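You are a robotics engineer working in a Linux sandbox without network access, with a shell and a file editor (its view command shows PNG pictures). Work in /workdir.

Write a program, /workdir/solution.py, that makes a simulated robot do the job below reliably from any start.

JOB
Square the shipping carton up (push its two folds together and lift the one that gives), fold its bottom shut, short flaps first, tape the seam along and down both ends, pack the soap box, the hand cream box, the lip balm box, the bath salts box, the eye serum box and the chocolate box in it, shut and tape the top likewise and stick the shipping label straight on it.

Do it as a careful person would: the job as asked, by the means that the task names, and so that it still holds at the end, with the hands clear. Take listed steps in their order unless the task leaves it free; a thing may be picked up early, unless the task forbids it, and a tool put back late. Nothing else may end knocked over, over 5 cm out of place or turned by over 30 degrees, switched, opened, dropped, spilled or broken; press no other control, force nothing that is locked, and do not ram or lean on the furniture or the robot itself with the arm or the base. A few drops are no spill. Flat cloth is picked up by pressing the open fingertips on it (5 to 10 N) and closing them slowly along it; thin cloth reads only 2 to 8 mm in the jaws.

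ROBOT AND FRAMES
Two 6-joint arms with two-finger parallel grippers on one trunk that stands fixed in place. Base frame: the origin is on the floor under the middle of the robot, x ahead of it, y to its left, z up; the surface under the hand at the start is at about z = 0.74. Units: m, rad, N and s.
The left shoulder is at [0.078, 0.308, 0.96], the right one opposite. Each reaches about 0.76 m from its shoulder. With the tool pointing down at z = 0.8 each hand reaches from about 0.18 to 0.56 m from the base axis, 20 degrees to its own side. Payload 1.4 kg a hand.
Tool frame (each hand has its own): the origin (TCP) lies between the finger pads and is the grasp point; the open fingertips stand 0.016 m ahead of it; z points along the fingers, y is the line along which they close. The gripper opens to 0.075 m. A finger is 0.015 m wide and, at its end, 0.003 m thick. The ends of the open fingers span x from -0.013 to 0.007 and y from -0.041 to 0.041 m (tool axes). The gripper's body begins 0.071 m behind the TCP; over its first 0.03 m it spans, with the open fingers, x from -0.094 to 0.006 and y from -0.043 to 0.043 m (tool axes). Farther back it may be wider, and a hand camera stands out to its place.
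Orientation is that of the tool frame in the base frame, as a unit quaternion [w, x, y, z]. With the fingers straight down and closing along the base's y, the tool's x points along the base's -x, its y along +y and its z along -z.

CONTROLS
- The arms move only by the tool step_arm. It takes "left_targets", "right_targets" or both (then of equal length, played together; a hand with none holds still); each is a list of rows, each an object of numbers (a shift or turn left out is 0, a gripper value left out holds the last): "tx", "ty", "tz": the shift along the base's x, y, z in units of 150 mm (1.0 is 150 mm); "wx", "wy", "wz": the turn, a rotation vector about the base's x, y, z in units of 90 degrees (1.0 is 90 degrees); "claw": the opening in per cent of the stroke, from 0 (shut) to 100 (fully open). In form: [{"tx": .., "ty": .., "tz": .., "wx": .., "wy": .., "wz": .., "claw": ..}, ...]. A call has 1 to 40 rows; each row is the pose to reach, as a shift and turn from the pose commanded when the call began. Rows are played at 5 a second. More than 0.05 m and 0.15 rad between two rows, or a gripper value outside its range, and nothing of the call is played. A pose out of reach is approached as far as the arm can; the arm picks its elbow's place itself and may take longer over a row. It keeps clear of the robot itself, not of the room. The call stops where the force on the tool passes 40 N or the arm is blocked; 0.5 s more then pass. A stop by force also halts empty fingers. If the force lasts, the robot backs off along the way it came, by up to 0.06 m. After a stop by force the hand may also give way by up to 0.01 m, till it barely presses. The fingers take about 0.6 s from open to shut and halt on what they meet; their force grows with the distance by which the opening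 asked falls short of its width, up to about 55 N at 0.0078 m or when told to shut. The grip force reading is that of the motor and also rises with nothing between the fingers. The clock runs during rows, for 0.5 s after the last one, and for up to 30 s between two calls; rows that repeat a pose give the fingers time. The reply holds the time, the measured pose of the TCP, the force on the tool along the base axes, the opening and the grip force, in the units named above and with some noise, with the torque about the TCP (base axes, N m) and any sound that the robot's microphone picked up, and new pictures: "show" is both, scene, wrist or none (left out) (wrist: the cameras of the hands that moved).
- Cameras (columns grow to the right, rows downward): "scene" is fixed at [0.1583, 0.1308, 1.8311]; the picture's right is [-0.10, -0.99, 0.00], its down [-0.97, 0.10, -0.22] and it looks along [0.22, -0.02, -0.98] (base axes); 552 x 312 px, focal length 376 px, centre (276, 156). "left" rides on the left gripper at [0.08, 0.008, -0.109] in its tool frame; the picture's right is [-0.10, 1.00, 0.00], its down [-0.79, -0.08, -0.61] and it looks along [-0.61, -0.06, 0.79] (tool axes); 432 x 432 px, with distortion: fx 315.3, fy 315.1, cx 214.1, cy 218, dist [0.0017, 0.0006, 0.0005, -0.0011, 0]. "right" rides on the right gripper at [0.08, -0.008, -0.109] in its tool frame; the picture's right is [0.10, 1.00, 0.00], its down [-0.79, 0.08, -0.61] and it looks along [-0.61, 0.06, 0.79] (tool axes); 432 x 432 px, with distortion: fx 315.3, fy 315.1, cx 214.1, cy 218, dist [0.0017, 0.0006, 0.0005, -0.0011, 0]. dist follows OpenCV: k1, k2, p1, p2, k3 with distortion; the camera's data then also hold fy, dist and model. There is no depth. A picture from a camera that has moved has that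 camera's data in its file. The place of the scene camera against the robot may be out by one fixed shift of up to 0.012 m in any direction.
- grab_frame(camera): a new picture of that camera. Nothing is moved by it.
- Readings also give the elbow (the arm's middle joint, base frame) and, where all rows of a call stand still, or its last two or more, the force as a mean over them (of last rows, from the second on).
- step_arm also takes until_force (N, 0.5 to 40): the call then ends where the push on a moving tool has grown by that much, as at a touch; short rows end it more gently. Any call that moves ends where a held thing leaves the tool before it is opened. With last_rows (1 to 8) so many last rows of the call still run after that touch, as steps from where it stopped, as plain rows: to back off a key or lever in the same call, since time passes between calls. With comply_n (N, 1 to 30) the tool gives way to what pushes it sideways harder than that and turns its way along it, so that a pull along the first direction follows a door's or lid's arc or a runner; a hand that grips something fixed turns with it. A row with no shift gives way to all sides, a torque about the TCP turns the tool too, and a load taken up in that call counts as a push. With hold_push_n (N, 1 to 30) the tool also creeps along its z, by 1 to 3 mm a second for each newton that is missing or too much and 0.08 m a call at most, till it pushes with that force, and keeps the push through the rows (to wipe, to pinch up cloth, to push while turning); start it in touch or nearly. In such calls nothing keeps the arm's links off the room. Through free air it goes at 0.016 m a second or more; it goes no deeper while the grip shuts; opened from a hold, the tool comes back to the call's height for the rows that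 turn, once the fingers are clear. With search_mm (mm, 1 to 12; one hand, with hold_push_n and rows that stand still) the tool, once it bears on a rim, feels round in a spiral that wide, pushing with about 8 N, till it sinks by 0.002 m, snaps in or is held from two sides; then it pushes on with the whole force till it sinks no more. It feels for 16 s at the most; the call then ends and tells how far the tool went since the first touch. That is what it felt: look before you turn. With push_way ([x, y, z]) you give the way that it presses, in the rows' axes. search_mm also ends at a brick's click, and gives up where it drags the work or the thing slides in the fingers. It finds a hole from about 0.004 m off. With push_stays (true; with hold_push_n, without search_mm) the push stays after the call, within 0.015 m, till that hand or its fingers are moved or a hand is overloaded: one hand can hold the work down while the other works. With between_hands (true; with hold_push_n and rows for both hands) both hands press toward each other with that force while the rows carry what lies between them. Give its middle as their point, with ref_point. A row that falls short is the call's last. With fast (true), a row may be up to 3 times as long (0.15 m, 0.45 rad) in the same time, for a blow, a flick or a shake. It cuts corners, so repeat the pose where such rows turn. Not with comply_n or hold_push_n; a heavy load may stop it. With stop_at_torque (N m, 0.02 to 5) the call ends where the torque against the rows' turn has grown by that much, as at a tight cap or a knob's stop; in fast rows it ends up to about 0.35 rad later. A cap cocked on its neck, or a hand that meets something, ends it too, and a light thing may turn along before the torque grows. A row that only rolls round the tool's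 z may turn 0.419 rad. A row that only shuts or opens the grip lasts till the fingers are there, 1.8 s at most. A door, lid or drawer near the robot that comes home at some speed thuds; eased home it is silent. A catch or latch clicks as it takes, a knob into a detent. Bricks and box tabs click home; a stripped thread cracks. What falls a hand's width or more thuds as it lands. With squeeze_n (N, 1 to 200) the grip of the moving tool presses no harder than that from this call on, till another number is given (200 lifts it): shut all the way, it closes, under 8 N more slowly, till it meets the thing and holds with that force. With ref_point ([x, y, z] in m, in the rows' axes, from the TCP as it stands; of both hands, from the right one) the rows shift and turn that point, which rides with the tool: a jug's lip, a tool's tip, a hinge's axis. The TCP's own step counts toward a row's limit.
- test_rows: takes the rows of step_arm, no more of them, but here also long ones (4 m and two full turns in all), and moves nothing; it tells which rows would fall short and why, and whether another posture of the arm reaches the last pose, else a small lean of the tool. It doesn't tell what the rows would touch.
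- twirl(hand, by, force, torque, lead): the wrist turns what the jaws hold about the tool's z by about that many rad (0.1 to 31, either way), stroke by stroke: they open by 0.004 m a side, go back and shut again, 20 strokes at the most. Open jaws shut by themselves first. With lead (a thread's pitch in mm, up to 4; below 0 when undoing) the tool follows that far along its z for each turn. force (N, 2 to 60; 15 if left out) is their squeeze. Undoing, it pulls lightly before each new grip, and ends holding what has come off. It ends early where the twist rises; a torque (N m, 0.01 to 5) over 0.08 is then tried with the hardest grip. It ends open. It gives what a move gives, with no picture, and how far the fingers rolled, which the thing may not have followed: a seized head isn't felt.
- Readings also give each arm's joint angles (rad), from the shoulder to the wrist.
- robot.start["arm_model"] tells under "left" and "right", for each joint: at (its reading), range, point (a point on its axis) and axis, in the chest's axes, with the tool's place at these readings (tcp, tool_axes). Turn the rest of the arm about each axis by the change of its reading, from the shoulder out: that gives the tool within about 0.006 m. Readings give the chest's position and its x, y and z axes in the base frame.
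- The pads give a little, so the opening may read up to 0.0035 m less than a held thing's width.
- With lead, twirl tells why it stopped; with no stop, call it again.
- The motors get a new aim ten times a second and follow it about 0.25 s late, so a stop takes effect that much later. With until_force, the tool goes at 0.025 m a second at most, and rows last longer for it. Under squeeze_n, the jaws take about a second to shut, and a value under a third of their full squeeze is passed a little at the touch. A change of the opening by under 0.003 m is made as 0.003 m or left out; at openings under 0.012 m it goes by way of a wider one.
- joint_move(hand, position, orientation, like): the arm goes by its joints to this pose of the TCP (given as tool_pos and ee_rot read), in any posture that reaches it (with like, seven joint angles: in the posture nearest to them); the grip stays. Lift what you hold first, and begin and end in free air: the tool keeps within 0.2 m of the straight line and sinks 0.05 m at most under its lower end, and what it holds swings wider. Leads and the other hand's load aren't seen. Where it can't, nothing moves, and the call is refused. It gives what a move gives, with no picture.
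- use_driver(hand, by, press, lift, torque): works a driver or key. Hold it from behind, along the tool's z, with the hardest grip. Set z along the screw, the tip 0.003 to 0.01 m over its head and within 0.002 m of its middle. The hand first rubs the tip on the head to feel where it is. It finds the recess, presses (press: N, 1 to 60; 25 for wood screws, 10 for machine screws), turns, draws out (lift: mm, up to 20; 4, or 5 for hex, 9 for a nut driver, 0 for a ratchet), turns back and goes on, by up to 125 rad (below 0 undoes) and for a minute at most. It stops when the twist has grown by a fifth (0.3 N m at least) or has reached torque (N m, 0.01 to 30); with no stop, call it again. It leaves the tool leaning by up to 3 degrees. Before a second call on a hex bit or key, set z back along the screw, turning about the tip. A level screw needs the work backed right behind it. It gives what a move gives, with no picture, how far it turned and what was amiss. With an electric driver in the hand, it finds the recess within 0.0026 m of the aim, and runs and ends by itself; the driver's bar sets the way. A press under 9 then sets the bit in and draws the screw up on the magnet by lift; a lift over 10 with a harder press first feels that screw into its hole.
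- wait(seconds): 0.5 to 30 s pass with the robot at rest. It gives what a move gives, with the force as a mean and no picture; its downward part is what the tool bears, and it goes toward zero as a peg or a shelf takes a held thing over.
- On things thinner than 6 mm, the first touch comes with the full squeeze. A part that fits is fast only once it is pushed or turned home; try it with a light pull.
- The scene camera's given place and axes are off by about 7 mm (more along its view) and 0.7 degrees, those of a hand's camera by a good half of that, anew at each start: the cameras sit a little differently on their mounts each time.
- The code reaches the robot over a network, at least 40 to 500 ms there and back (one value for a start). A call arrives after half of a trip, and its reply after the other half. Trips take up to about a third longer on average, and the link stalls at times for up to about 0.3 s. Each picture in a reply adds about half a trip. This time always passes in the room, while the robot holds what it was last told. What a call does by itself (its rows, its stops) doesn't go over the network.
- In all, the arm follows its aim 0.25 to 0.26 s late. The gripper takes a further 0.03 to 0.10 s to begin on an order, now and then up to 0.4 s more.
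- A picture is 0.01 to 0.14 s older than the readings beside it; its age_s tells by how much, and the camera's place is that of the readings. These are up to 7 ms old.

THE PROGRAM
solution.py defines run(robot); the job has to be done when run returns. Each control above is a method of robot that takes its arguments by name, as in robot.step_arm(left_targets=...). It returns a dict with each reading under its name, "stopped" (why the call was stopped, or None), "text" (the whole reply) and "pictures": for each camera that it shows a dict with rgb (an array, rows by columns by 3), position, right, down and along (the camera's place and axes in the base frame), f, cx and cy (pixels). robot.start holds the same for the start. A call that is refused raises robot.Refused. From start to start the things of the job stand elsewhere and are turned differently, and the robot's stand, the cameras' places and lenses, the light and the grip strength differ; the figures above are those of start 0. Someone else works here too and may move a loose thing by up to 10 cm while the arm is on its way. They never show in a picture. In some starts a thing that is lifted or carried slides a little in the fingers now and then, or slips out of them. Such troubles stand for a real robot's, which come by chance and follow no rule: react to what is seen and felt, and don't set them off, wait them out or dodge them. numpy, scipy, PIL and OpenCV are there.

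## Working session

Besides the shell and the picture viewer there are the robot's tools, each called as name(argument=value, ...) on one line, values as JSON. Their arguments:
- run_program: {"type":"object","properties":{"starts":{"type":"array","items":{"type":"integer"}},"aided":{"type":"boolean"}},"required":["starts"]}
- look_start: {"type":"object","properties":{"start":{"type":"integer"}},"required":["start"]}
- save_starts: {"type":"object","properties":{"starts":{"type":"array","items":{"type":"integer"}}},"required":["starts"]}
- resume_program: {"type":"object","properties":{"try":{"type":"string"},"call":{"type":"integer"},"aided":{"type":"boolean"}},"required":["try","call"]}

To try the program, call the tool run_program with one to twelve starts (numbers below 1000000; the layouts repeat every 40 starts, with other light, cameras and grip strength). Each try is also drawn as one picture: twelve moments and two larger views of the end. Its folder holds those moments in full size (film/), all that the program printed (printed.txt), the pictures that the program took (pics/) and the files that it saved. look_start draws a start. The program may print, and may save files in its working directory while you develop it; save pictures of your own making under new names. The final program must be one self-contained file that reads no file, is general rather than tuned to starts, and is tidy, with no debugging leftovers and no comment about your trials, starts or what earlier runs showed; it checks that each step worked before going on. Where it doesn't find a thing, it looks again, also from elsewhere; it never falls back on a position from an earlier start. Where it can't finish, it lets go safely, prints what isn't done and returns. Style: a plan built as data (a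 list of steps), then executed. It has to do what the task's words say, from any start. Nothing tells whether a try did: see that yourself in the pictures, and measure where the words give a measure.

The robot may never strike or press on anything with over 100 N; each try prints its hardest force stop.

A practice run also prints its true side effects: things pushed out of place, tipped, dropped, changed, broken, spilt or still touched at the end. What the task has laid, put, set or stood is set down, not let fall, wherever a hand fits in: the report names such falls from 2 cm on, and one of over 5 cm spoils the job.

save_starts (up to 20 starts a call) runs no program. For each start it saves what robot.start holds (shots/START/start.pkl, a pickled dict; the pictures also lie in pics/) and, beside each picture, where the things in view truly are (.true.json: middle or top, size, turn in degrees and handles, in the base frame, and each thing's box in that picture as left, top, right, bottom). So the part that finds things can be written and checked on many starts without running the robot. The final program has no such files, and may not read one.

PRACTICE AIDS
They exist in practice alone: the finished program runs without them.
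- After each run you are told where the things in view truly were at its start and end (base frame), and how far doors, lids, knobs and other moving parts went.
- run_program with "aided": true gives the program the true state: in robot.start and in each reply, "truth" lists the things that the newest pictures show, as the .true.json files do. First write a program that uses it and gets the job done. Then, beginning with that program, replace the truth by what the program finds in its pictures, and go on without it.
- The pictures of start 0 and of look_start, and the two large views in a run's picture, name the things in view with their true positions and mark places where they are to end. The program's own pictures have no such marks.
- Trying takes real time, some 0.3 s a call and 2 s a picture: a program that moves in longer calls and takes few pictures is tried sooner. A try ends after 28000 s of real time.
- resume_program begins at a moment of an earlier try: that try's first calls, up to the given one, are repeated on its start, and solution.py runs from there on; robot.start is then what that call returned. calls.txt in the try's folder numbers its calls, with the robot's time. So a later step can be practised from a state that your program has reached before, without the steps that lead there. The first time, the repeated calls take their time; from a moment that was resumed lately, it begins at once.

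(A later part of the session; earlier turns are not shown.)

```bash
cd /workdir; cat > /tmp/a.py <<'E'
import json,pickle,numpy as np,cv2,os
ims=[]
for i in range(40):
    s=pickle.load(open(f'shots/{i}/start.pkl','rb'))
    p=s['pictures']['scene']
    # warp to top view on z=0.745
    xs=np.linspace(0.85,-0.15,250); ys=np.linspace(0.8,-0.8,400)
    X,Y=np.meshgrid(xs,ys,indexing='ij')
    P=np.stack([X,Y,0*X+0.745],-1)-p['position']
    z=P@p['along']; u=p['cx']+p['f']*(P@p['right'])/z; v=p['cy']+p['f']*(P@p['down'])/z
    im=cv2.remap(p['rgb'][:,:,::-1].copy(),u.astype('f4'),v.astype('f4'),cv2.INTER_LINEAR)
    cv2.putText(im,str(i),(5,20),0,0.7,(0,255,255),2)
    for y in (0.3,-0.3): cv2.circle(im,(int((0.8-y)*250),int((0.85-0.06)*250)),4,(0,0,255),-1)
    ims.append(im)
    print(i,s['left_tool_pos'],s['right_tool_pos'],s['left_ee_rot'],s['right_ee_rot'],s['chest position'], np.round(p['position'],2))
for j in range(2):
    cv2.imwrite(f'/tmp/m{j}.png',np.vstack([np.hstack(ims[j*20+r*4:j*20+r*4+4]) for r in range(5)]))
E
python3 /tmp/a.py
```

```text
0 [0.316, 0.4395, 0.9551] [0.2716, 0.0193, 0.9557] [0.0, 0.0, 1.0, 0.002] [-0.001, -0.003, 1.0, 0.004] [0.0, -0.0001, 0.9602] [0.16 0.13 1.83]
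1 [0.2606, 0.2983, 0.9552] [0.2731, -0.0072, 0.9545] [0.005, 0.0, 1.0, 0.001] [0.002, -0.003, 1.0, -0.001] [0.0002, -0.0001, 0.9601] [-0.13  1.05  2.14]
2 [0.3448, 0.3122, 0.9547] [0.269, -0.0423, 0.9555] [0.0, 0.004, 1.0, 0.003] [-0.001, -0.002, 1.0, 0.002] [0.0, 0.0001, 0.9599] [-0.54  1.52  2.16]
3 [0.3271, 0.3308, 0.955] [0.2695, -0.0448, 0.9547] [0.0, 0.003, 1.0, 0.006] [0.001, -0.002, 1.0, 0.0] [-0.0, 0.0, 0.9602] [ 0.22 -0.68  1.55]
4 [0.3153, 0.4346, 0.9914] [0.2715, 0.0322, 0.9548] [0.0, 0.0, 1.0, 0.003] [0.002, -0.003, 1.0, 0.0] [-0.0001, -0.0, 0.9601] [0.2  0.1  1.84]
5 [0.2188, 0.6108, 0.9559] [0.2721, -0.0283, 0.955] [-0.004, -0.002, 1.0, 0.006] [0.002, -0.002, 1.0, 0.0] [0.0001, 0.0002, 0.9601] [0.27 0.7  1.69]
6 [0.1805, 0.534, 1.0204] [0.27, 0.03, 0.9558] [-0.001, -0.002, 1.0, 0.008] [-0.003, -0.003, 1.0, 0.004] [0.0001, 0.0, 0.9599] [0.25 0.74 1.59]
7 [0.29, 0.2679, 0.9973] [0.2707, -0.038, 0.9755] [0.0, 0.0, 1.0, 0.001] [0.001, -0.002, 1.0, -0.001] [-0.0, -0.0001, 0.9599] [0.3  0.75 1.41]
8 [0.2766, 0.3626, 0.9548] [0.269, 0.0468, 0.9551] [0.001, 0.003, 1.0, -0.003] [0.002, -0.003, 1.0, 0.001] [0.0001, -0.0001, 0.96] [-0.27  0.97  2.16]
9 [0.1881, 0.5268, 1.0172] [0.2716, -0.0311, 0.955] [-0.002, -0.001, 1.0, 0.006] [0.002, -0.003, 1.0, -0.001] [0.0, 0.0001, 0.9601] [0.14 0.63 1.63]
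10 [0.2816, 0.433, 0.9783] [0.3124, -0.2995, 0.9802] [0.001, -0.001, 1.0, 0.006] [0.009, -0.003, 1.0, 0.005] [-0.0, -0.0002, 0.96] [0.51 0.53 1.61]
11 [0.3088, 0.2835, 0.9994] [0.2712, -0.0139, 0.9547] [0.001, 0.0, 1.0, 0.002] [-0.003, -0.003, 1.0, -0.002] [-0.0001, 0.0001, 0.9601] [0.1  1.03 1.59]
12 [0.3152, 0.389, 1.0094] [0.2727, 0.0047, 0.955] [-0.002, 0.003, 1.0, 0.001] [0.0, -0.002, 1.0, 0.003] [-0.0, -0.0, 0.9599] [ 0.32 -0.6   1.52]
13 [0.2924, 0.3304, 0.9893] [0.2721, 0.0093, 0.9551] [0.001, 0.004, 1.0, 0.003] [-0.002, -0.002, 1.0, 0.003] [-0.0001, 0.0, 0.96] [ 0.26 -0.53  1.65]
14 [0.2891, 0.3117, 1.0055] [0.2719, 0.0282, 0.9553] [0.003, 0.004, 1.0, -0.003] [0.003, -0.003, 1.0, 0.0] [0.0001, -0.0001, 0.9601] [0.13 0.84 1.43]
15 [0.2884, 0.1669, 0.9929] [0.27, -0.0426, 0.9552] [0.0, 0.002, 1.0, -0.003] [0.002, -0.003, 1.0, 0.0] [0.0001, -0.0, 0.9602] [ 0.25 -0.68  1.63]
16 [0.2042, 0.6169, 0.9558] [0.2724, -0.0097, 0.9548] [-0.003, -0.001, 1.0, 0.006] [0.0, -0.003, 1.0, 0.001] [-0.0001, -0.0001, 0.9599] [0.18 0.21 1.87]
17 [0.2973, 0.5572, 0.9561] [0.3135, -0.1154, 0.9556] [0.0, -0.001, 1.0, 0.007] [0.003, -0.001, 1.0, 0.005] [0.0001, 0.0001, 0.9599] [ 0.31 -0.81  1.51]
18 [0.3104, 0.3334, 0.9805] [0.2704, 0.0383, 0.9547] [-0.009, 0.004, 1.0, -0.004] [0.002, -0.003, 1.0, -0.001] [-0.0001, 0.0001, 0.9599] [ 0.15 -0.52  1.63]
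19 [0.2943, 0.3357, 1.0213] [0.2721, -0.0141, 0.9549] [0.004, 0.005, 1.0, -0.004] [-0.001, -0.002, 1.0, 0.001] [-0.0, 0.0001, 0.96] [-0.42 -0.79  1.57]
20 [0.2997, 0.2533, 0.9545] [0.2723, 0.0049, 0.9553] [-0.008, 0.001, 1.0, 0.003] [-0.001, -0.002, 1.0, 0.004] [0.0, 0.0001, 0.9599] [ 0.15 -0.68  1.58]
21 [0.2878, 0.2709, 0.9553] [0.2671, -0.0598, 0.9761] [0.002, 0.0, 1.0, 0.001] [0.003, -0.002, 1.0, 0.0] [0.0001, 0.0002, 0.96] [-0.03 -0.76  1.86]
22 [0.3337, 0.4102, 0.9551] [0.2715, 0.0128, 0.955] [-0.001, -0.002, 1.0, 0.002] [-0.002, -0.003, 1.0, 0.001] [-0.0001, 0.0, 0.9599] [ 0.03 -0.13  1.77]
23 [0.3192, 0.2304, 0.9546] [0.3251, -0.0766, 0.955] [-0.002, 0.0, 1.0, -0.002] [0.001, -0.002, 1.0, -0.002] [0.0001, 0.0002, 0.96] [ 0.1  -0.76  1.95]
24 [0.3048, 0.3505, 1.0207] [0.2718, 0.0197, 0.9549] [-0.007, 0.0, 1.0, 0.001] [-0.002, -0.002, 1.0, 0.004] [0.0001, 0.0, 0.9601] [0.36 0.89 1.38]
25 [0.3026, 0.2972, 0.994] [0.2728, 0.0171, 0.9554] [0.003, 0.005, 1.0, -0.001] [0.003, -0.003, 1.0, 0.0] [0.0, 0.0001, 0.9599] [ 0.19 -0.71  1.49]
26 [0.1583, 0.5406, 1.0184] [0.271, 0.026, 0.9556] [-0.002, -0.001, 1.0, 0.004] [-0.001, -0.002, 1.0, 0.002] [-0.0001, 0.0001, 0.9601] [0.16 0.23 1.84]
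27 [0.3152, 0.2401, 0.9545] [0.2718, -0.0261, 0.9549] [0.003, -0.001, 1.0, 0.004] [0.001, -0.003, 1.0, -0.002] [-0.0001, 0.0, 0.9598] [ 0.06 -0.97  1.75]
28 [0.2871, 0.4485, 0.9551] [0.271, 0.0207, 0.9762] [0.0, -0.001, 1.0, 0.004] [-0.003, -0.002, 1.0, 0.0] [0.0, -0.0, 0.9601] [0.03 1.07 1.73]
29 [0.3316, 0.3527, 0.955] [0.2722, -0.0057, 0.9553] [0.001, 0.003, 1.0, 0.003] [-0.002, -0.002, 1.0, 0.004] [-0.0001, 0.0, 0.9599] [ 0.17 -0.63  1.49]
30 [0.2773, 0.3254, 0.9915] [0.2702, 0.0324, 0.9546] [0.0, 0.0, 1.0, 0.002] [-0.002, -0.002, 1.0, -0.001] [-0.0001, 0.0001, 0.9601] [0.18 1.09 1.59]
31 [0.2123, 0.5082, 1.0218] [0.2706, -0.0388, 0.9548] [-0.001, -0.002, 1.0, 0.007] [0.002, -0.002, 1.0, -0.002] [0.0001, 0.0002, 0.96] [ 0.31 -0.61  1.69]
32 [0.2367, 0.3473, 0.9542] [0.2727, 0.0118, 0.9839] [-0.008, 0.004, 1.0, -0.004] [0.002, -0.003, 1.0, 0.0] [-0.0, -0.0001, 0.9603] [0.33 0.92 1.38]
33 [0.3189, 0.3563, 0.9917] [0.2718, 0.0183, 0.9549] [0.004, 0.004, 1.0, 0.003] [-0.001, -0.002, 1.0, 0.001] [0.0, 0.0001, 0.9601] [ 0.11 -0.98  1.72]
34 [0.3731, 0.2751, 0.9552] [0.2725, -0.0252, 0.9549] [0.001, -0.001, 1.0, 0.004] [0.003, -0.003, 1.0, -0.001] [-0.0001, -0.0, 0.9601] [ 0.12 -0.08  1.83]
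35 [0.3164, 0.4429, 0.9546] [0.2703, 0.0386, 0.9547] [0.0, 0.002, 1.0, -0.003] [0.001, -0.003, 1.0, -0.001] [0.0, -0.0001, 0.96] [0.08 0.12 1.84]
36 [0.1571, 0.5411, 1.0291] [0.2683, 0.0475, 0.9544] [-0.005, -0.003, 1.0, 0.004] [-0.002, -0.002, 1.0, 0.0] [0.0, -0.0, 0.9599] [0.1  0.09 1.83]
37 [0.355, 0.3015, 0.955] [0.2704, 0.0165, 0.9555] [-0.001, 0.001, 1.0, 0.001] [-0.003, -0.003, 1.0, -0.006] [-0.0002, 0.0, 0.9601] [0.13 1.05 1.6 ]
38 [0.1582, 0.5386, 1.0093] [0.2712, 0.0245, 0.9789] [-0.003, -0.002, 1.0, 0.007] [-0.003, -0.002, 1.0, 0.003] [0.0001, 0.0001, 0.96] [ 0.22 -0.6   1.51]
39 [0.2514, 0.5922, 0.9559] [0.267, -0.0547, 0.9559] [-0.002, -0.001, 1.0, 0.007] [0.0, -0.003, 1.0, 0.005] [0.0002, -0.0001, 0.96] [0.05 0.55 1.69]
```

View /tmp/m0.png

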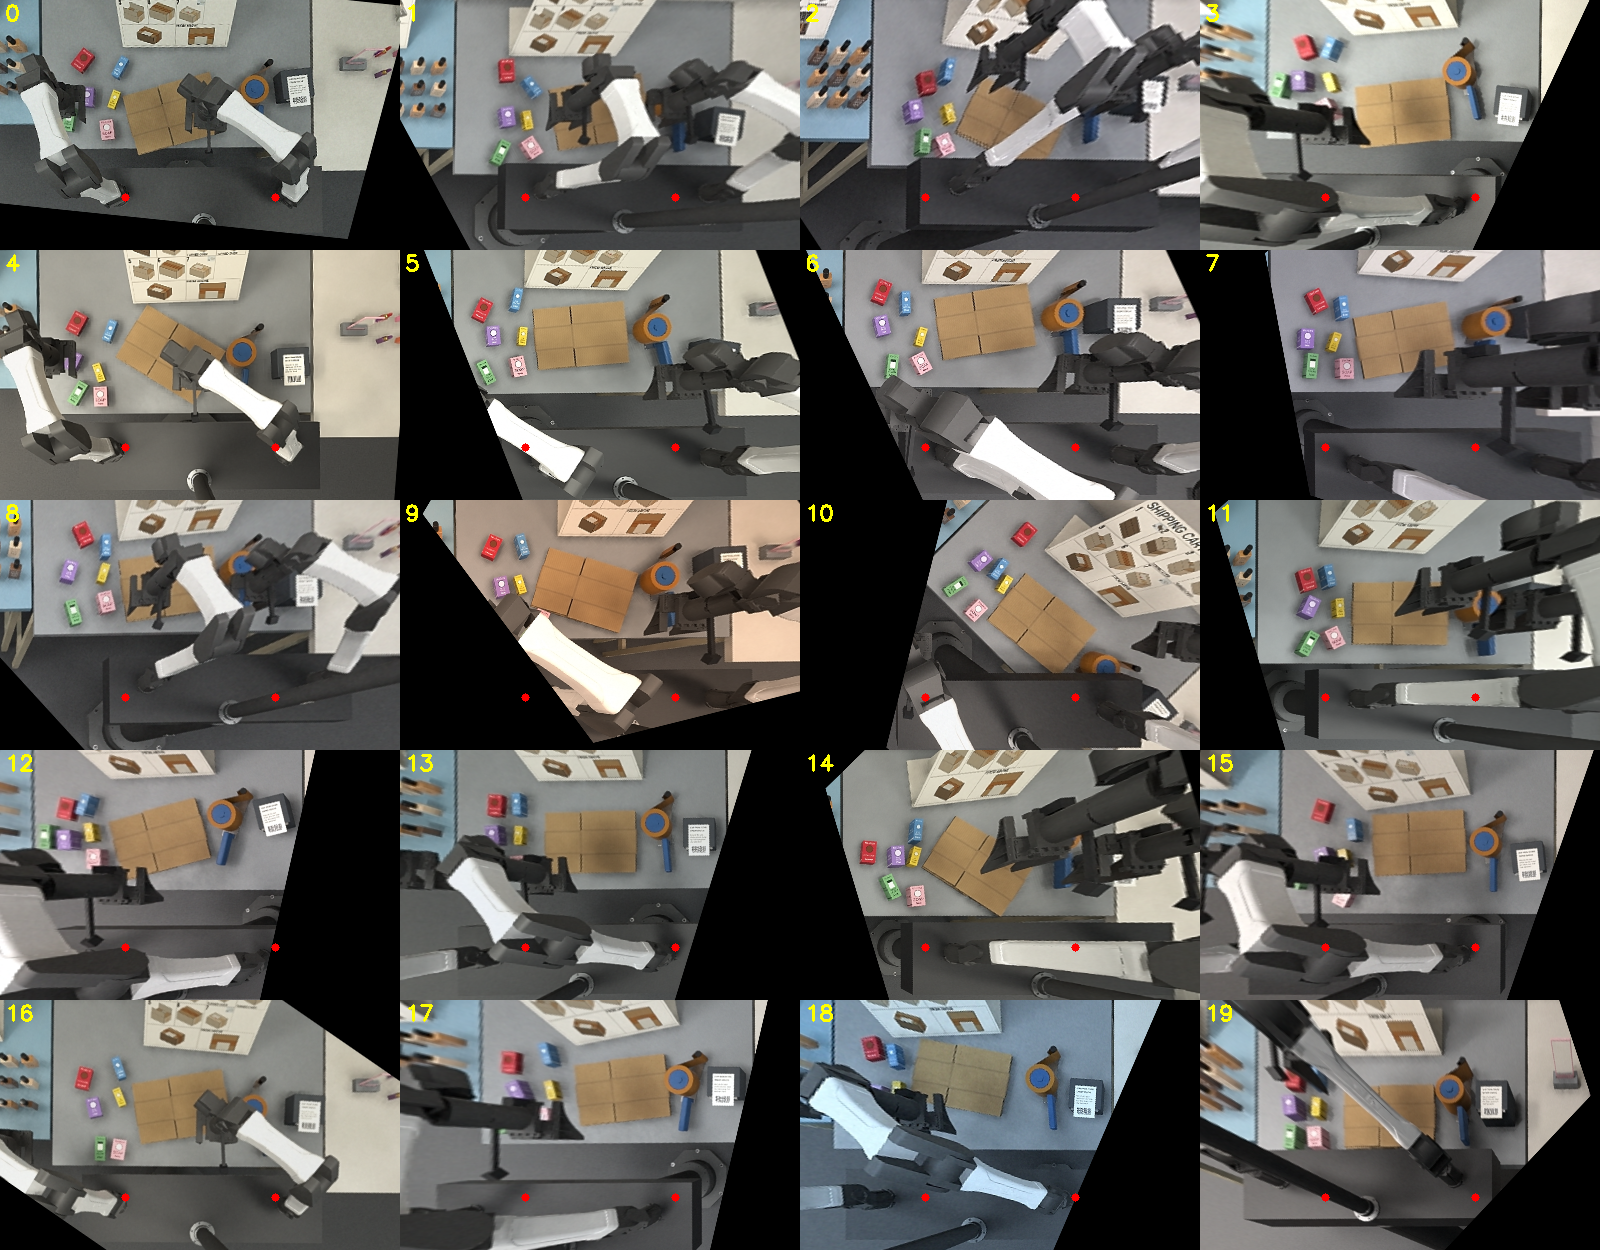

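View /tmp/m1.png

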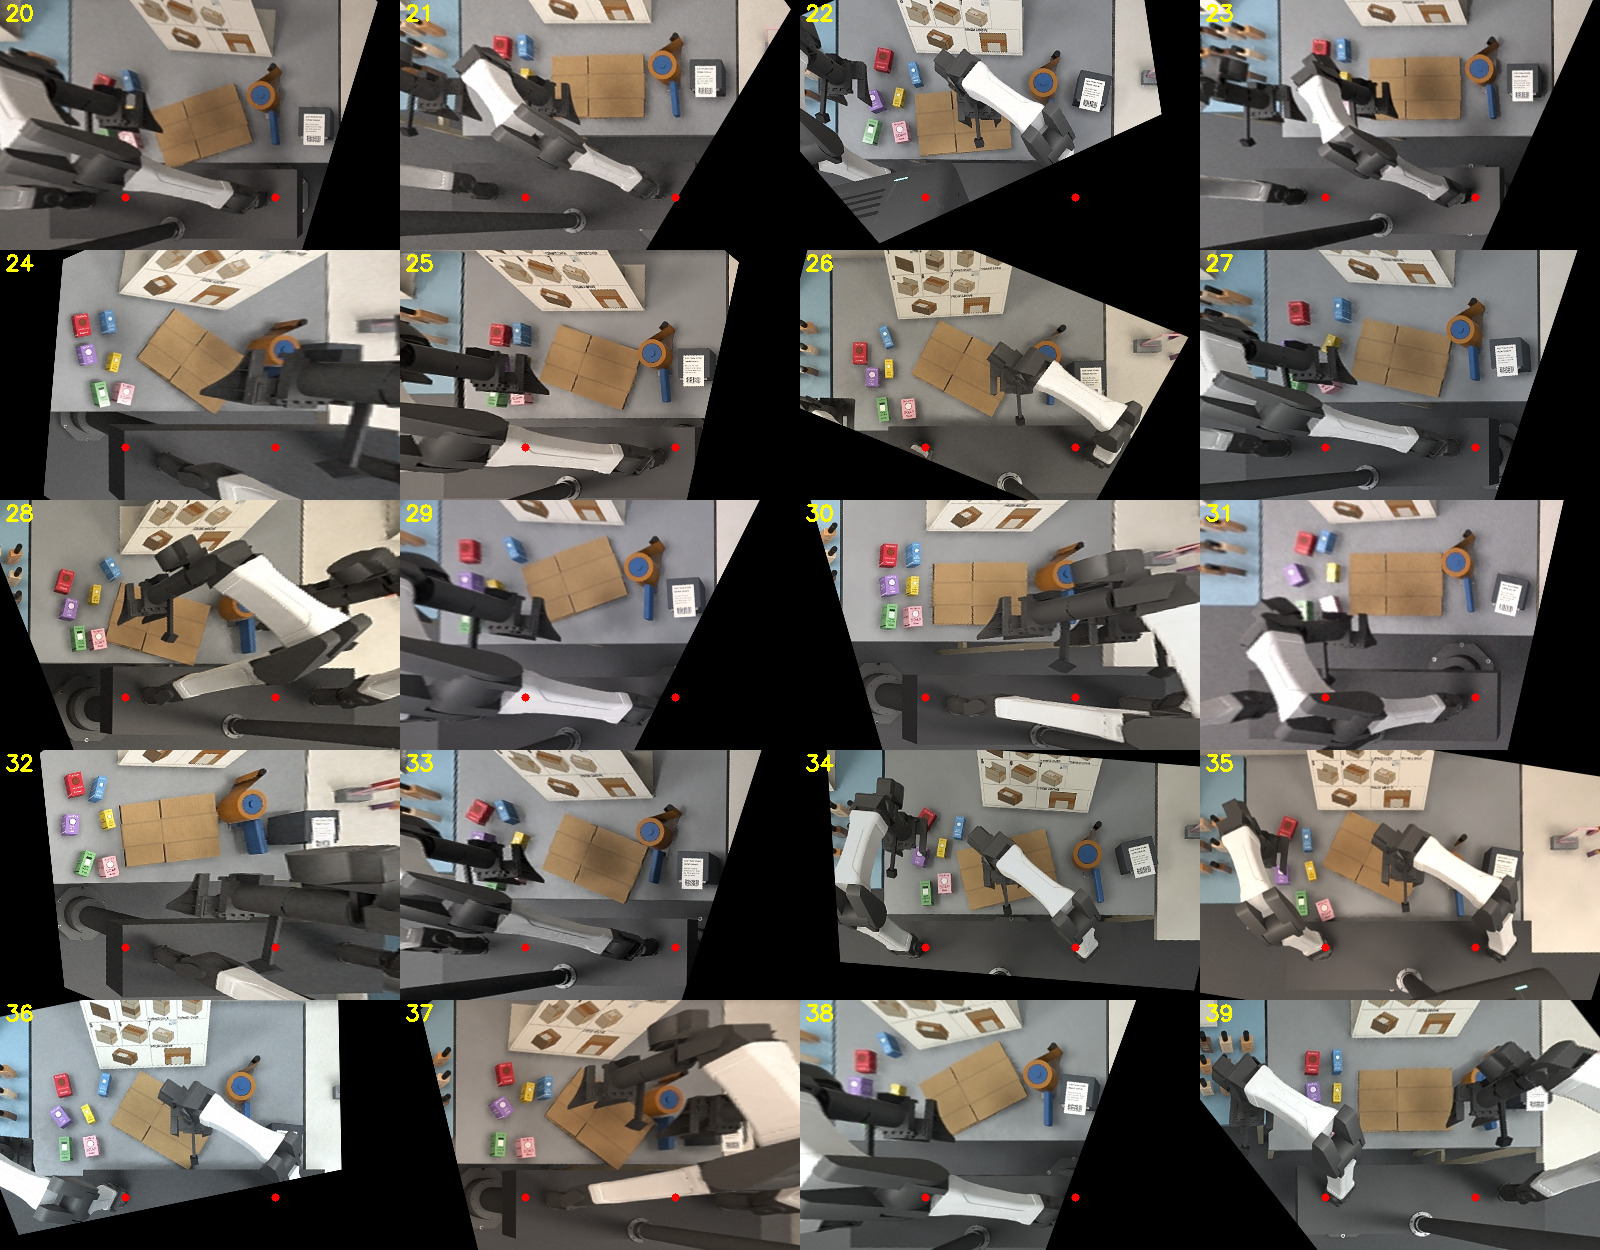

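```bash
mkdir -p /workdir/dev && cd /workdir/dev && cat > lib0.py <<'E'
import math, time
import numpy as np
import cv2
from scipy.spatial.transform import Rotation as Rot

HANDS = ("left", "right")
def V(*a): return np.array(a, float)
def unit(v):
    v = np.asarray(v, float); return v / (np.linalg.norm(v) + 1e-12)
def rotv(v): return Rot.from_rotvec(np.asarray(v, float)).as_matrix()
def logr(R): return Rot.from_matrix(R).as_rotvec()
def quat_to_R(q): return Rot.from_quat([q[1], q[2], q[3], q[0]]).as_matrix()
def R_to_quat(R):
    x, y, z, w = Rot.from_matrix(R).as_quat(); return [float(w), float(x), float(y), float(z)]
def frame(z, x=None, y=None):
    z = unit(z)
    if x is not None:
        x = unit(np.asarray(x, float) - z * np.dot(x, z)); y = np.cross(z, x)
    else:
        y = unit(np.asarray(y, float) - z * np.dot(y, z)); x = np.cross(y, z)
    return np.stack([x, y, z], 1)
def Rz(deg): return rotv([0, 0, math.radians(deg)])
def Ry(deg): return rotv([0, math.radians(deg), 0])
def Rx(deg): return rotv([math.radians(deg), 0, 0])
DOWN = frame([0, 0, -1], x=[-1, 0, 0])

def rodr(a, t):
    K = np.array([[0, -a[2], a[1]], [a[2], 0, -a[0]], [-a[1], a[0], 0]])
    return np.eye(3) + math.sin(t) * K + (1 - math.cos(t)) * K @ K

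class Kin:
    IDX = [0, 1, 3, 4, 5, 6]
    def __init__(s, start, hand):
        m = start["arm_model"][hand]
        c = np.array(start["chest position"]); 
        s.at = np.array(m["at"])[s.IDX]; s.lim = np.array(m["range"])[s.IDX]
        s.pt = np.array(m["point"])[s.IDX] + c
        s.ax = np.array([unit(a) for a in np.array(m["axis"])[s.IDX]])
        s.p0 = np.array(m["tcp"]) + c
        s.R0 = Rot.from_matrix(np.array(m["tool_axes"]).T).as_matrix()
    def fk(s, q, full=False):
        R = np.eye(3); t = np.zeros(3); P = []; A = []
        for i in range(6):
            P.append(R @ s.pt[i] + t); A.append(R @ s.ax[i])
            r = rodr(s.ax[i], q[i] - s.at[i])
            t = t + R @ (s.pt[i] - r @ s.pt[i]); R = R @ r
        p = R @ s.p0 + t
        if full: return p, R @ s.R0, np.array(P), np.array(A)
        return p, R @ s.R0
    def jac(s, q):
        p, R, P, A = s.fk(q, True)
        return np.vstack([np.cross(A, p - P).T, A.T])
    def ik(s, p, R, q0, n=60):
        q = np.array(q0, float)
        for _ in range(n):
            pp, RR, P, A = s.fk(q, True)
            e = np.r_[p - pp, 0.2 * logr(R @ RR.T)]
            if e @ e < 1e-9: break
            J = np.vstack([np.cross(A, pp - P).T, 0.2 * A.T])
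            dq = J.T @ np.linalg.solve(J @ J.T + 1e-4 * np.eye(6), e)
            dq *= min(1, 0.5 / (np.abs(dq).max() + 1e-9))
            q = np.clip(q + dq, s.lim[:, 0], s.lim[:, 1])
        return q, float(np.linalg.norm(e))
    def margin(s, q): return float(np.minimum(q - s.lim[:, 0], s.lim[:, 1] - q).min())

class Bot:
    def __init__(s, robot):
        s.r = robot; s.last = robot.start; s.n = 0
        s.kin = {h: Kin(robot.start, h) for h in HANDS} if "arm_model" in robot.start else None
        s.cmd = {h: s.pose(h) for h in HANDS}
    def pose(s, h): return np.array(s.last[h + "_tool_pos"]), quat_to_R(s.last[h + "_ee_rot"])
    def q(s, h): return np.array(s.last[h + "_joint angles"])[Kin.IDX]
    def force(s, h): return np.array(s.last[h + "_contact_force"])
    def take(s, rep):
        s.n += 1
        s.last = {**s.last, **rep}; return rep
    def play(s, paths, **kw):
        """paths: hand -> list of (p, R, claw)"""
        n = max(len(p) for p in paths.values())
        for i in range(0, n, 40):
            a = {}
            for h, path in paths.items():
                path = (path + [path[-1]] * (n - len(path)))[i:i + 40]
                p0, R0 = s.cmd[h]; rows = []
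                for p, R, c in path:
                    t = (p - p0) / 0.15; w = logr(R @ R0.T) / (math.pi / 2)
                    row = dict(zip(("tx", "ty", "tz", "wx", "wy", "wz"), map(float, np.r_[t, w])))
                    if c is not None: row["claw"] = float(c)
                    rows.append(row)
                a[h + "_targets"] = rows
            rep = s.take(s.r.step_arm(**a, **kw))
            for h, path in paths.items():
                pp = (path + [path[-1]] * (n - len(path)))[i:i + 40][-1]
                s.cmd[h] = (pp[0], pp[1])
            if rep["stopped"]:
                print("STOP", rep["stopped"])
                for h in paths: s.cmd[h] = s.pose(h)
                break
        return rep
    def line(s, a, b, step=0.03, rstep=0.12, claw=None, n=None):
        (p0, R0), (p1, R1) = a, b
        w = logr(R1 @ R0.T)
        n = n or max(1, math.ceil(np.linalg.norm(p1 - p0) / step), math.ceil(np.linalg.norm(w) / rstep))
        return [(p0 + (p1 - p0) * k / n, rotv(w * k / n) @ R0, claw) for k in range(1, n + 1)]
    def go(s, step=0.03, claw=None, kw={}, **tg):
        paths = {}
        for h, way in tg.items():
            if isinstance(way, tuple): way = [way]
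            cur = s.cmd[h]; path = []
            for p, R in way:
                b = (np.array(p, float), cur[1] if R is None else R)
                path += s.line(cur, b, step, claw=claw); cur = b
            paths[h] = path
        return s.play(paths, **kw)
    def grab(s, cam):
        rep = s.take(s.r.grab_frame(camera=cam)); return rep["pictures"][cam]
    def show(s, tag=""):
        for h in HANDS:
            p, R = s.pose(h); pc, Rc = s.cmd[h]
            print(f"[{s.n}] {tag} t={s.last['t']:.1f} {h[0]} p={p.round(4)} err={((p-pc)*1000).round(1)} rerr={np.degrees(logr(R@Rc.T)).round(1)} F={s.force(h)} op={s.last[h+'_opening']} q={s.q(h).round(2)}")
E
cat > e1.py <<'E'
def run(robot):
    b = Bot(robot)
    print([k for k in dir(robot) if not k.startswith('_')])
    b.show()
    rep = b.go(right=(V(0.42, 0.03, 0.99), Ry(-60) @ DOWN), left=(V(0.25, 0.5, 1.0), DOWN)); b.show()
    print(rep.keys()); print(rep['text'])
    b.grab('right'); b.grab('scene')
    b.go(right=(V(0.50, 0.08, 1.03), Ry(-50) @ DOWN)); b.show(); b.grab('right')
    b.go(right=(V(0.50, 0.0, 1.03), Ry(-50) @ DOWN)); b.show(); b.grab('right')
    b.go(right=(V(0.50, 0.05, 0.93), Ry(-50) @ DOWN)); b.show(); b.grab('right')
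    b.go(right=(V(0.42, -0.24, 0.95), DOWN)); b.show(); b.grab('right')
    b.go(right=(V(0.45, -0.24, 0.87), DOWN)); b.show(); b.grab('right')
    b.go(right=(V(0.50, -0.24, 0.86), DOWN)); b.show(); b.grab('right')
    b.go(right=(V(0.36, -0.24, 0.86), DOWN)); b.show(); b.grab('right')
    b.go(right=(V(0.36, -0.46, 0.90), DOWN)); b.show(); b.grab('right')
    b.go(right=(V(0.30, -0.46, 0.84), Ry(-30)@DOWN)); b.show(); rep=b.grab('right')
    print(b.last.get('truth'))
E
cat > mk.sh <<'E'
#!/bin/bash
cd /workdir/dev; cat "$@" > /workdir/solution.py; python3 -m py_compile /workdir/solution.py
E
chmod +x mk.sh; ./mk.sh lib0.py e1.py
```

```text
(no output)
```

run_program(starts=[3], aided=true)

```text
start 3: the program ran to its end; ended at 24 s after 21 calls; force stops 0; side effects: none; picture: runs/004_start3/film.png
truly, at the start (base frame, m): shipping carton middle [0.396, 0.054, 0.742], turned -84.0 degrees; soap box middle [0.41, 0.266, 0.754], turned -61.0 degrees; shipping carton inside top [0.354, 0.049, 0.818], turned -84.0 degrees; hand cream box middle [0.502, 0.447, 0.755], turned -102.0 degrees; lip balm box middle [0.518, 0.257, 0.752], turned -70.0 degrees; bath salts box middle [0.521, 0.366, 0.756], turned -86.0 degrees; eye serum box middle [0.65, 0.254, 0.756], turned -110.0 degrees; chocolate box middle [0.657, 0.362, 0.751], turned -69.0 degrees; shipping label middle [0.408, -0.466, 0.815], turned -96.0 degrees; shipping carton back bottom flap middle [0.327, -0.105, 0.751], turned to 0.0 degrees (shut 90.0, open 0.0); shipping carton front bottom flap middle [0.31, 0.044, 0.742], turned to 0.0 degrees (shut 90.0, open 0.0); shipping carton left bottom flap middle [0.31, 0.079, 0.748], turned to 0.0 degrees (shut 90.0,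 open 0.0); shipping carton back wall middle [0.413, -0.095, 0.751], turned to 178.0 degrees (shut 90.0, open 0.0); shipping carton left wall middle [0.392, 0.089, 0.748], turned to 2.0 degrees (shut 90.0, open 0.0); shipping carton back top flap middle [0.499, -0.086, 0.751], turned to 0.0 degrees (shut 90.0, open 0.0); shipping carton front top flap middle [0.482, 0.063, 0.742], turned to 0.0 degrees (shut 90.0, open 0.0)
truly, at the end (base frame, m): shipping carton middle [0.396, 0.054, 0.742], turned -84.0 degrees; soap box middle [0.41, 0.266, 0.754], turned -61.0 degrees; shipping carton inside top [0.354, 0.049, 0.818], turned -84.0 degrees; hand cream box middle [0.502, 0.447, 0.755], turned -102.0 degrees; lip balm box middle [0.518, 0.257, 0.752], turned -70.0 degrees; bath salts box middle [0.521, 0.366, 0.756], turned -86.0 degrees; eye serum box middle [0.65, 0.254, 0.756], turned -110.0 degrees; chocolate box middle [0.657, 0.362, 0.751], turned -69.0 degrees; shipping label middle [0.408, -0.466, 0.815], turned -96.0 degrees; label feeder middle [0.434, -0.469, 0.777], turned -96.0 degrees; blue tape gun middle [0.522, -0.276, 0.769], turned 14.0 degrees; shipping carton back bottom flap middle [0.327, -0.105, 0.751], turned to 0.0 degrees (shut 90.0, open 0.0); flat cocoa foundation bottle middle [0.53, 0.61, 0.787], turned -99.0 degrees; shipping carton back wall middle [0.413, -0.095, 0.751], turned to 178.0 degrees (shut 90.0, open 0.0); flat tan foundation bottle middle [0.53, 0.69, 0.787], turned -94.0 degrees; shipping carton right top flap middle [0.499, -0.121, 0.744], turned to -0.0 degrees (shut 90.0, open 0.0)
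truly, parts that move: shipping carton back bottom flap turns from 90 (shut) to 0 (open) degrees: 0 at the start, 0 to 0 on the way, 0 at the end; shipping carton front bottom flap turns from 90 (shut) to 0 (open) degrees: 0 at the start, 0 to 0 on the way, 0 at the end; shipping carton left bottom flap turns from 90 (shut) to 0 (open) degrees: 0 at the start, 0 to 0 on the way, 0 at the end; shipping carton back wall turns from 90 (shut) to 0 (open) degrees: 178 at the start, 178 to 178 on the way, 178 at the end; shipping carton left wall turns from 90 (shut) to 0 (open) degrees: 2 at the start, 2 to 2 on the way, 2 at the end; shipping carton back top flap turns from 90 (shut) to 0 (open) degrees: 0 at the start, 0 to 0 on the way, 0 at the end; shipping carton front top flap turns from 90 (shut) to 0 (open) degrees: 0 at the start, 0 to 0 on the way, 0 at the end; shipping carton left top flap turns from 90 (shut) to 0 (open) degrees: 0 at the start, 0 to 0 on the way, 0 at the end
 0.742], 'size': [0.22, 0.096, 0.004], 'yaw': -84.0, 'tilt': 0, 'foot_top_z': [0.74, 0.743]}, {'name': 'soap box', 'centre': [0.41, 0.266, 0.754], 'size': [0.052, 0.028, 0.078], 'yaw': -61.0, 'tilt': 90, 'foot_top_z': [0.74, 0.768]}, {'name': 'shipping carton inside', 'top': [0.354, 0.049, 0.818], 'size': [0.208, 0.138], 'yaw': -84.0}, {'name': 'hand cream box', 'centre': [0.502, 0.447, 0.755], 'size': [0.04, 0.03, 0.095], 'yaw': -102.0, 'tilt': 90, 'foot_top_z': [0.74, 0.77]}, {'name': 'lip balm box', 'centre': [0.518, 0.257, 0.752], 'size': [0.03, 0.024, 0.072], 'yaw': -70.0, 'tilt': 90, 'foot_top_z': [0.74, 0.764]}, {'name': 'bath salts box', 'centre': [0.521, 0.366, 0.756], 'size': [0.05, 0.032, 0.075], 'yaw': -86.0, 'tilt': 90, 'foot_top_z': [0.74, 0.772]}, {'name': 'eye serum box',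 'centre': [0.65, 0.254, 0.756], 'size': [0.032, 0.032, 0.085], 'yaw': -110.0, 'tilt': 90, 'foot_top_z': [0.74, 0.772]}, {'name': 'chocolate box', 'centre': [0.657, 0.362, 0.751], 'size': [0.054, 0.022, 0.085], 'yaw': -69.0, 'tilt': 90, 'foot_top_z': [0.74, 0.762]}, {'name': 'shipping label', 'centre': [0.408, -0.466, 0.815], 'size': [0.076, 0.114, 0.0], 'yaw': -96.0, 'tilt': 0, 'foot_top_z': [0.814, 0.816]}, {'name': 'label feeder', 'centre': [0.434, -0.469, 0.777], 'size': [0.12, 0.118, 0.075], 'yaw': -96.0, 'tilt': 0, 'foot_top_z': [0.74, 0.815]}, {'name': 'blue tape gun', 'centre': [0.522, -0.276, 0.769], 'size': [0.307, 0.125, 0.058], 'yaw': 14.0, 'tilt': 0, 'foot_top_z': [0.74, 0.798], 'handles': [[0.436, -0.315, 0.769]]}, {'name': 'shipping carton back bottom flap', 'centre': [0.327, -0.105, 0.751], 'handles': [[0.302, -0.144, 0.751]], 'moves': 'turns', 'axis': [0.11, -0.99, 0.0], 'pivot': [0.365, -0.101, 0.751], 'now': 0.0, 'shut_open': [90.0, 0.0]}, {'name': 'shipping carton back wall', 'centre': [0.413, -0.095, 0.751], 'moves': 'turns', 'axis': [-0.99, -0.11, 0.0], 'pivot': [0.425, -0.205, 0.749], 'now': 178.0, 'shut_open': [90.0, 0.0]}, {'name': 'flat tan foundation bottle', 'centre': [0.53, 0.69, 0.787], 'size': [0.045, 0.026, 0.094], 'yaw': -94.0, 'tilt': 0, 'foot_top_z': [0.74, 0.834]}, {'name': 'shipping carton right top flap', 'centre': [0.499, -0.121, 0.744], 'handles': [[0.528, -0.118, 0.744]], 'moves': 'turns', 'axis': [0.11, -0.99, 0.03], 'pivot': [0.461, -0.125, 0.744], 'now': -0.0, 'shut_open': [90.0, 0.0]}, {'name': 'tester mirror', 'centre': [0.629, -0.725, 0.806], 'size': [0.07, 0.006, 0.125], 'yaw': -90.0, 'tilt': 3, 'foot_top_z': [0.744, 0.869]}]
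```

```bash
cd /workdir; ls runs/004_start3 runs/004_start3/*; cut -c1-400 runs/004_start3/printed.txt | head -70; cat runs/004_start3/calls.txt | cut -c1-200 | head
cat > dev/mont.py <<'E'
import sys,cv2,glob,numpy as np
out=sys.argv[1]; cols=int(sys.argv[2]); sc=float(sys.argv[3]); fs=sys.argv[4:]
ims=[]
for f in fs:
    im=cv2.imread(f); im=cv2.resize(im,None,fx=sc,fy=sc,interpolation=cv2.INTER_CUBIC if sc>1 else cv2.INTER_AREA)
    cv2.putText(im,f.split('/')[-1][:-4],(3,14),0,0.45,(0,255,255),1); ims.append(im)
h=max(i.shape[0] for i in ims); w=max(i.shape[1] for i in ims)
rows=(len(ims)+cols-1)//cols
M=np.zeros((rows*h,cols*w,3),np.uint8)
for k,i in enumerate(ims): M[k//cols*h:k//cols*h+i.shape[0],k%cols*w:k%cols*w+i.shape[1]]=i
cv2.imwrite(out,M)
E
python3 dev/mont.py /tmp/m.png 4 1.0 $(ls runs/004_start3/pics/*right.png | tail -10)
```

```text
runs/004_start3/calls.txt
runs/004_start3/film.png
runs/004_start3/printed.txt
runs/004_start3/solution.py

runs/004_start3:
calls.txt
film
film.png
pics
printed.txt
solution.py

runs/004_start3/film:
00_0s.png
01_0s.png
02_3s.png
03_3s.png
04_9s.png
05_9s.png
06_14s.png
07_14s.png
08_21s.png
09_21s.png
10_24s.png
11_24s.png

runs/004_start3/pics:
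000_left.json
000_left.png
000_right.json
000_right.png
000_scene.json
000_scene.png
002_right.json
002_right.png
003_scene.json
003_scene.png
005_right.json
005_right.png
007_right.json
007_right.png
010_right.json
010_right.png
012_right.json
012_right.png
015_right.json
015_right.png
017_right.json
017_right.png
019_right.json
019_right.png
022_right.json
022_right.png
024_right.json
024_right.png
['Refused', 'start']
[0]  t=0.0 l p=[0.3271 0.3308 0.955 ] err=[0. 0. 0.] rerr=[0. 0. 0.] F=[ 0.  -0.4 -0.2] op=0.0749 q=[-0.09  0.16  1.76  1.23  1.58 -0.1 ]
[0]  t=0.0 r p=[ 0.2695 -0.0448  0.9547] err=[0. 0. 0.] rerr=[0. 0. 0.] F=[-0.3 -1.   0.1] op=0.0749 q=[0.79 0.34 1.53 1.27 1.57 0.79]
[1]  t=2.6 l p=[0.2498 0.4992 1.001 ] err=[-0.2 -0.8  1. ] rerr=[ 0.8 -0.  -0.1] F=[-0.7 -0.3 -0.3] op=0.0749 q=[-0.7   0.13  1.61  1.4   1.58 -0.7 ]
[1]  t=2.6 r p=[0.4214 0.0274 0.9943] err=[ 1.4 -2.6  4.3] rerr=[ 0.4  0.3 -0.3] F=[-1.6 -1.5  0.4] op=0.0749 q=[0.94 0.32 1.66 0.37 2.34 0.61]
dict_keys(['stopped', 'text', 't', 'left_tool_pos', 'left_ee_rot', 'left_contact_force', 'left_torque', 'left_opening', 'left_grip_force', 'left_joint angles', 'left_elbow', 'right_tool_pos', 'right_ee_rot', 'right_contact_force', 'right_torque', 'right_opening', 'right_grip_force', 'right_joint angles', 'right_elbow', "left joints allow a turn about the tool's z of", "right joints allow a turn ab
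t: 2.6
left_tool_pos: [0.2498, 0.4992, 1.001]
left_ee_rot: [0.0, 0.001, 1.0, 0.007]
left_contact_force: [-0.7, -0.3, -0.3]
left_torque: [0.06, 0.02, 0.05]
left_opening: 0.0749
left_grip_force: 0.0
left_joint angles: [-0.7, 0.126, 0.0, 1.607, 1.398, 1.581, -0.702]
left_elbow: [0.1011, 0.334, 1.222]
right_tool_pos: [0.4214, 0.0274, 0.9943]
right_ee_rot: [0.498, 0.004, 0.867, 0.002]
right_contact_force: [-1.6, -1.5, 0.4]
right_torque: [0.05, 0.02, 0.0]
right_opening: 0.0749
right_grip_force: 0.1
right_joint angles: [0.937, 0.325, 0.0, 1.655, 0.368, 2.342, 0.611]
right_elbow: [0.1222, -0.216, 1.21]
left joints allow a turn about the tool's z of: [1.396, -2.967]
right joints allow a turn about the tool's z of: [1.396, -2.618]
chest position: [-0.0, 0.0, 0.9602]
chest axes: [[1.0, 0.0, 0.0], [0.0, 1.0, 0.0], [0.0, 0.0, 1.0]]
[4]  t=5.1 l p=[0.2499 0.4992 1.001 ] err=[-0.1 -0.8  1. ] rerr=[ 0.8 -0.  -0.1] F=[-1.1 -0.7 -0.3] op=0.0749 q=[-0.7   0.13  1.61  1.4   1.58 -0.7 ]
[4]  t=5.1 r p=[0.4974 0.0802 1.0331] err=[-2.6  0.2  3.1] rerr=[ 0.4 -1.2  0. ] F=[1.2 2.3 0.7] op=0.0749 q=[0.85 0.95 0.39 1.11 2.19 0.62]
[6]  t=6.9 l p=[0.2499 0.4993 1.001 ] err=[-0.1 -0.7  1. ] rerr=[ 0.8 -0.  -0.1] F=[-1.2 -1.2  0. ] op=0.0749 q=[-0.7   0.13  1.61  1.4   1.58 -0.7 ]
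[6]  t=6.9 r p=[0.4976 0.0027 1.0305] err=[-2.4  2.7  0.5] rerr=[ 0.2 -0.4 -0.1] F=[2.  3.2 1.8] op=0.0749 q=[0.73 0.53 1.12 0.75 2.11 0.52]
[8]  t=8.9 l p=[0.25   0.4993 1.0011] err=[ 0.  -0.7  1.1] rerr=[ 0.8 -0.  -0.1] F=[-0.3 -0.6 -0.6] op=0.0749 q=[-0.7   0.13  1.61  1.4   1.58 -0.7 ]
[8]  t=8.9 r p=[0.4964 0.0481 0.932 ] err=[-3.6 -1.9  2. ] rerr=[ 0.4 -0.4  0. ] F=[0.7 0.5 1. ] op=0.0749 q=[0.8  0.68 1.28 0.48 2.15 0.58]
[10]  t=12.4 l p=[0.25   0.4994 1.0011] err=[ 0.  -0.6  1.1] rerr=[ 0.8 -0.  -0.1] F=[-0.4 -1.5 -1.2] op=0.0749 q=[-0.7   0.13  1.61  1.4   1.58 -0.7 ]
[10]  t=12.4 r p=[ 0.4179 -0.2397  0.9464] err=[-2.1  0.3 -3.6] rerr=[-0.1 -0.5  0. ] F=[-2.3 -0.9 -0.9] op=0.0749 q=[0.15 0.52 1.29 1.32 1.57 0.15]
[12]  t=14.2 l p=[0.25   0.4994 1.0011] err=[ 0.  -0.6  1.1] rerr=[ 0.8 -0.  -0.1] F=[-1.1 -0.5 -0.5] op=0.0749 q=[-0.7   0.13  1.61  1.4   1.58 -0.7 ]
[12]  t=14.2 r p=[ 0.4484 -0.2412  0.8697] err=[-1.6 -1.2 -0.3] rerr=[-0.1 -0.6  0. ] F=[-3.   0.3 -0.2] op=0.0749 q=[0.14 0.69 1.34 1.11 1.57 0.14]
[14]  t=15.9 l p=[0.25   0.4994 1.0012] err=[ 0.  -0.6  1.2] rerr=[ 0.8 -0.  -0.1] F=[-0.5 -0.7 -0.4] op=0.0749 q=[-0.7   0.13  1.61  1.4   1.58 -0.7 ]
[14]  t=15.9 r p=[ 0.4952 -0.2407  0.8587] err=[-4.8 -0.7 -1.3] rerr=[-0.1 -0.6  0. ] F=[-4.3 -0.7 -0.9] op=0.0749 q=[0.12 0.92 0.98 1.24 1.57 0.12]
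[16]  t=18.1 l p=[0.2501 0.4995 1.0012] err=[ 0.1 -0.5  1.2] rerr=[ 0.8 -0.1 -0.1] F=[-1.1 -0.3 -0.7] op=0.0749 q=[-0.7   0.13  1.61  1.4   1.58 -0.7 ]
[16]  t=18.1 r p=[ 0.3579 -0.2448  0.8606] err=[-2.1 -4.8  0.6] rerr=[-0.2 -0.2  0.1] F=[ 1.9 -0.5  0.6] op=0.0749 q=[0.16 0.37 1.87 0.9  1.57 0.16]
[18]  t=20.9 l p=[0.2502 0.4994 1.0012] err=[ 0.2 -0.6  1.2] rerr=[ 0.8 -0.1 -0.1] F=[-0.7  0.  -0.6] op=0.0749 q=[-0.7   0.13  1.61  1.4   1.58 -0.7 ]
[18]  t=20.9 r p=[ 0.3548 -0.4634  0.9003] err=[-5.2 -3.4  0.3] rerr=[-0.2 -0.3 -0.1] F=[-3.2  1.   0. ] op=0.0749 q=[-0.45  0.43  1.62  1.09  1.57 -0.45]
[20]  t=23.2 l p=[0.2501 0.4995 1.0012] err=[ 0.1 -0.5  1.2] rerr=[ 0.8 -0.1 -0.1] F=[-0.4 -0.3 -0.5] op=0.0749 q=[-0.7   0.13  1.61  1.4   1.58 -0.7 ]
[20]  t=23.2 r p=[ 0.299  -0.461   0.8396] err=[-1.  -1.  -0.4] rerr=[-0.1  0.2  0.1] F=[ 1.4 -1.4  0.7] op=0.0749 q=[-0.69 -0.    2.45  0.28  1.25 -0.62]
[{'name': 'shipping carton', 'centre': [0.396, 0.054, 0.742], 'size': [0.22, 0.096, 0.004], 'yaw': -84.0, 'tilt': 0, 'foot_top_z': [0.74, 0.743]}, {'name': 'soap box', 'centre': [0.41, 0.266, 0.754], 'size': [0.052, 0.028, 0.078], 'yaw': -61.0, 'tilt': 90, 'foot_top_z': [0.74, 0.768]}, {'name': 'shipping carton inside', 'top': [0.354, 0.049, 0.818], 'size': [0.208, 0.138], 'yaw': -84.0}, {'name': 
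1 2.6 s step_arm
2 2.9 s grab_frame
3 3.3 s grab_frame
4 5.1 s step_arm
5 5.3 s grab_frame
6 6.9 s step_arm
7 7.2 s grab_frame
8 8.9 s step_arm
9 9.2 s grab_frame
10 12.4 s step_arm
```

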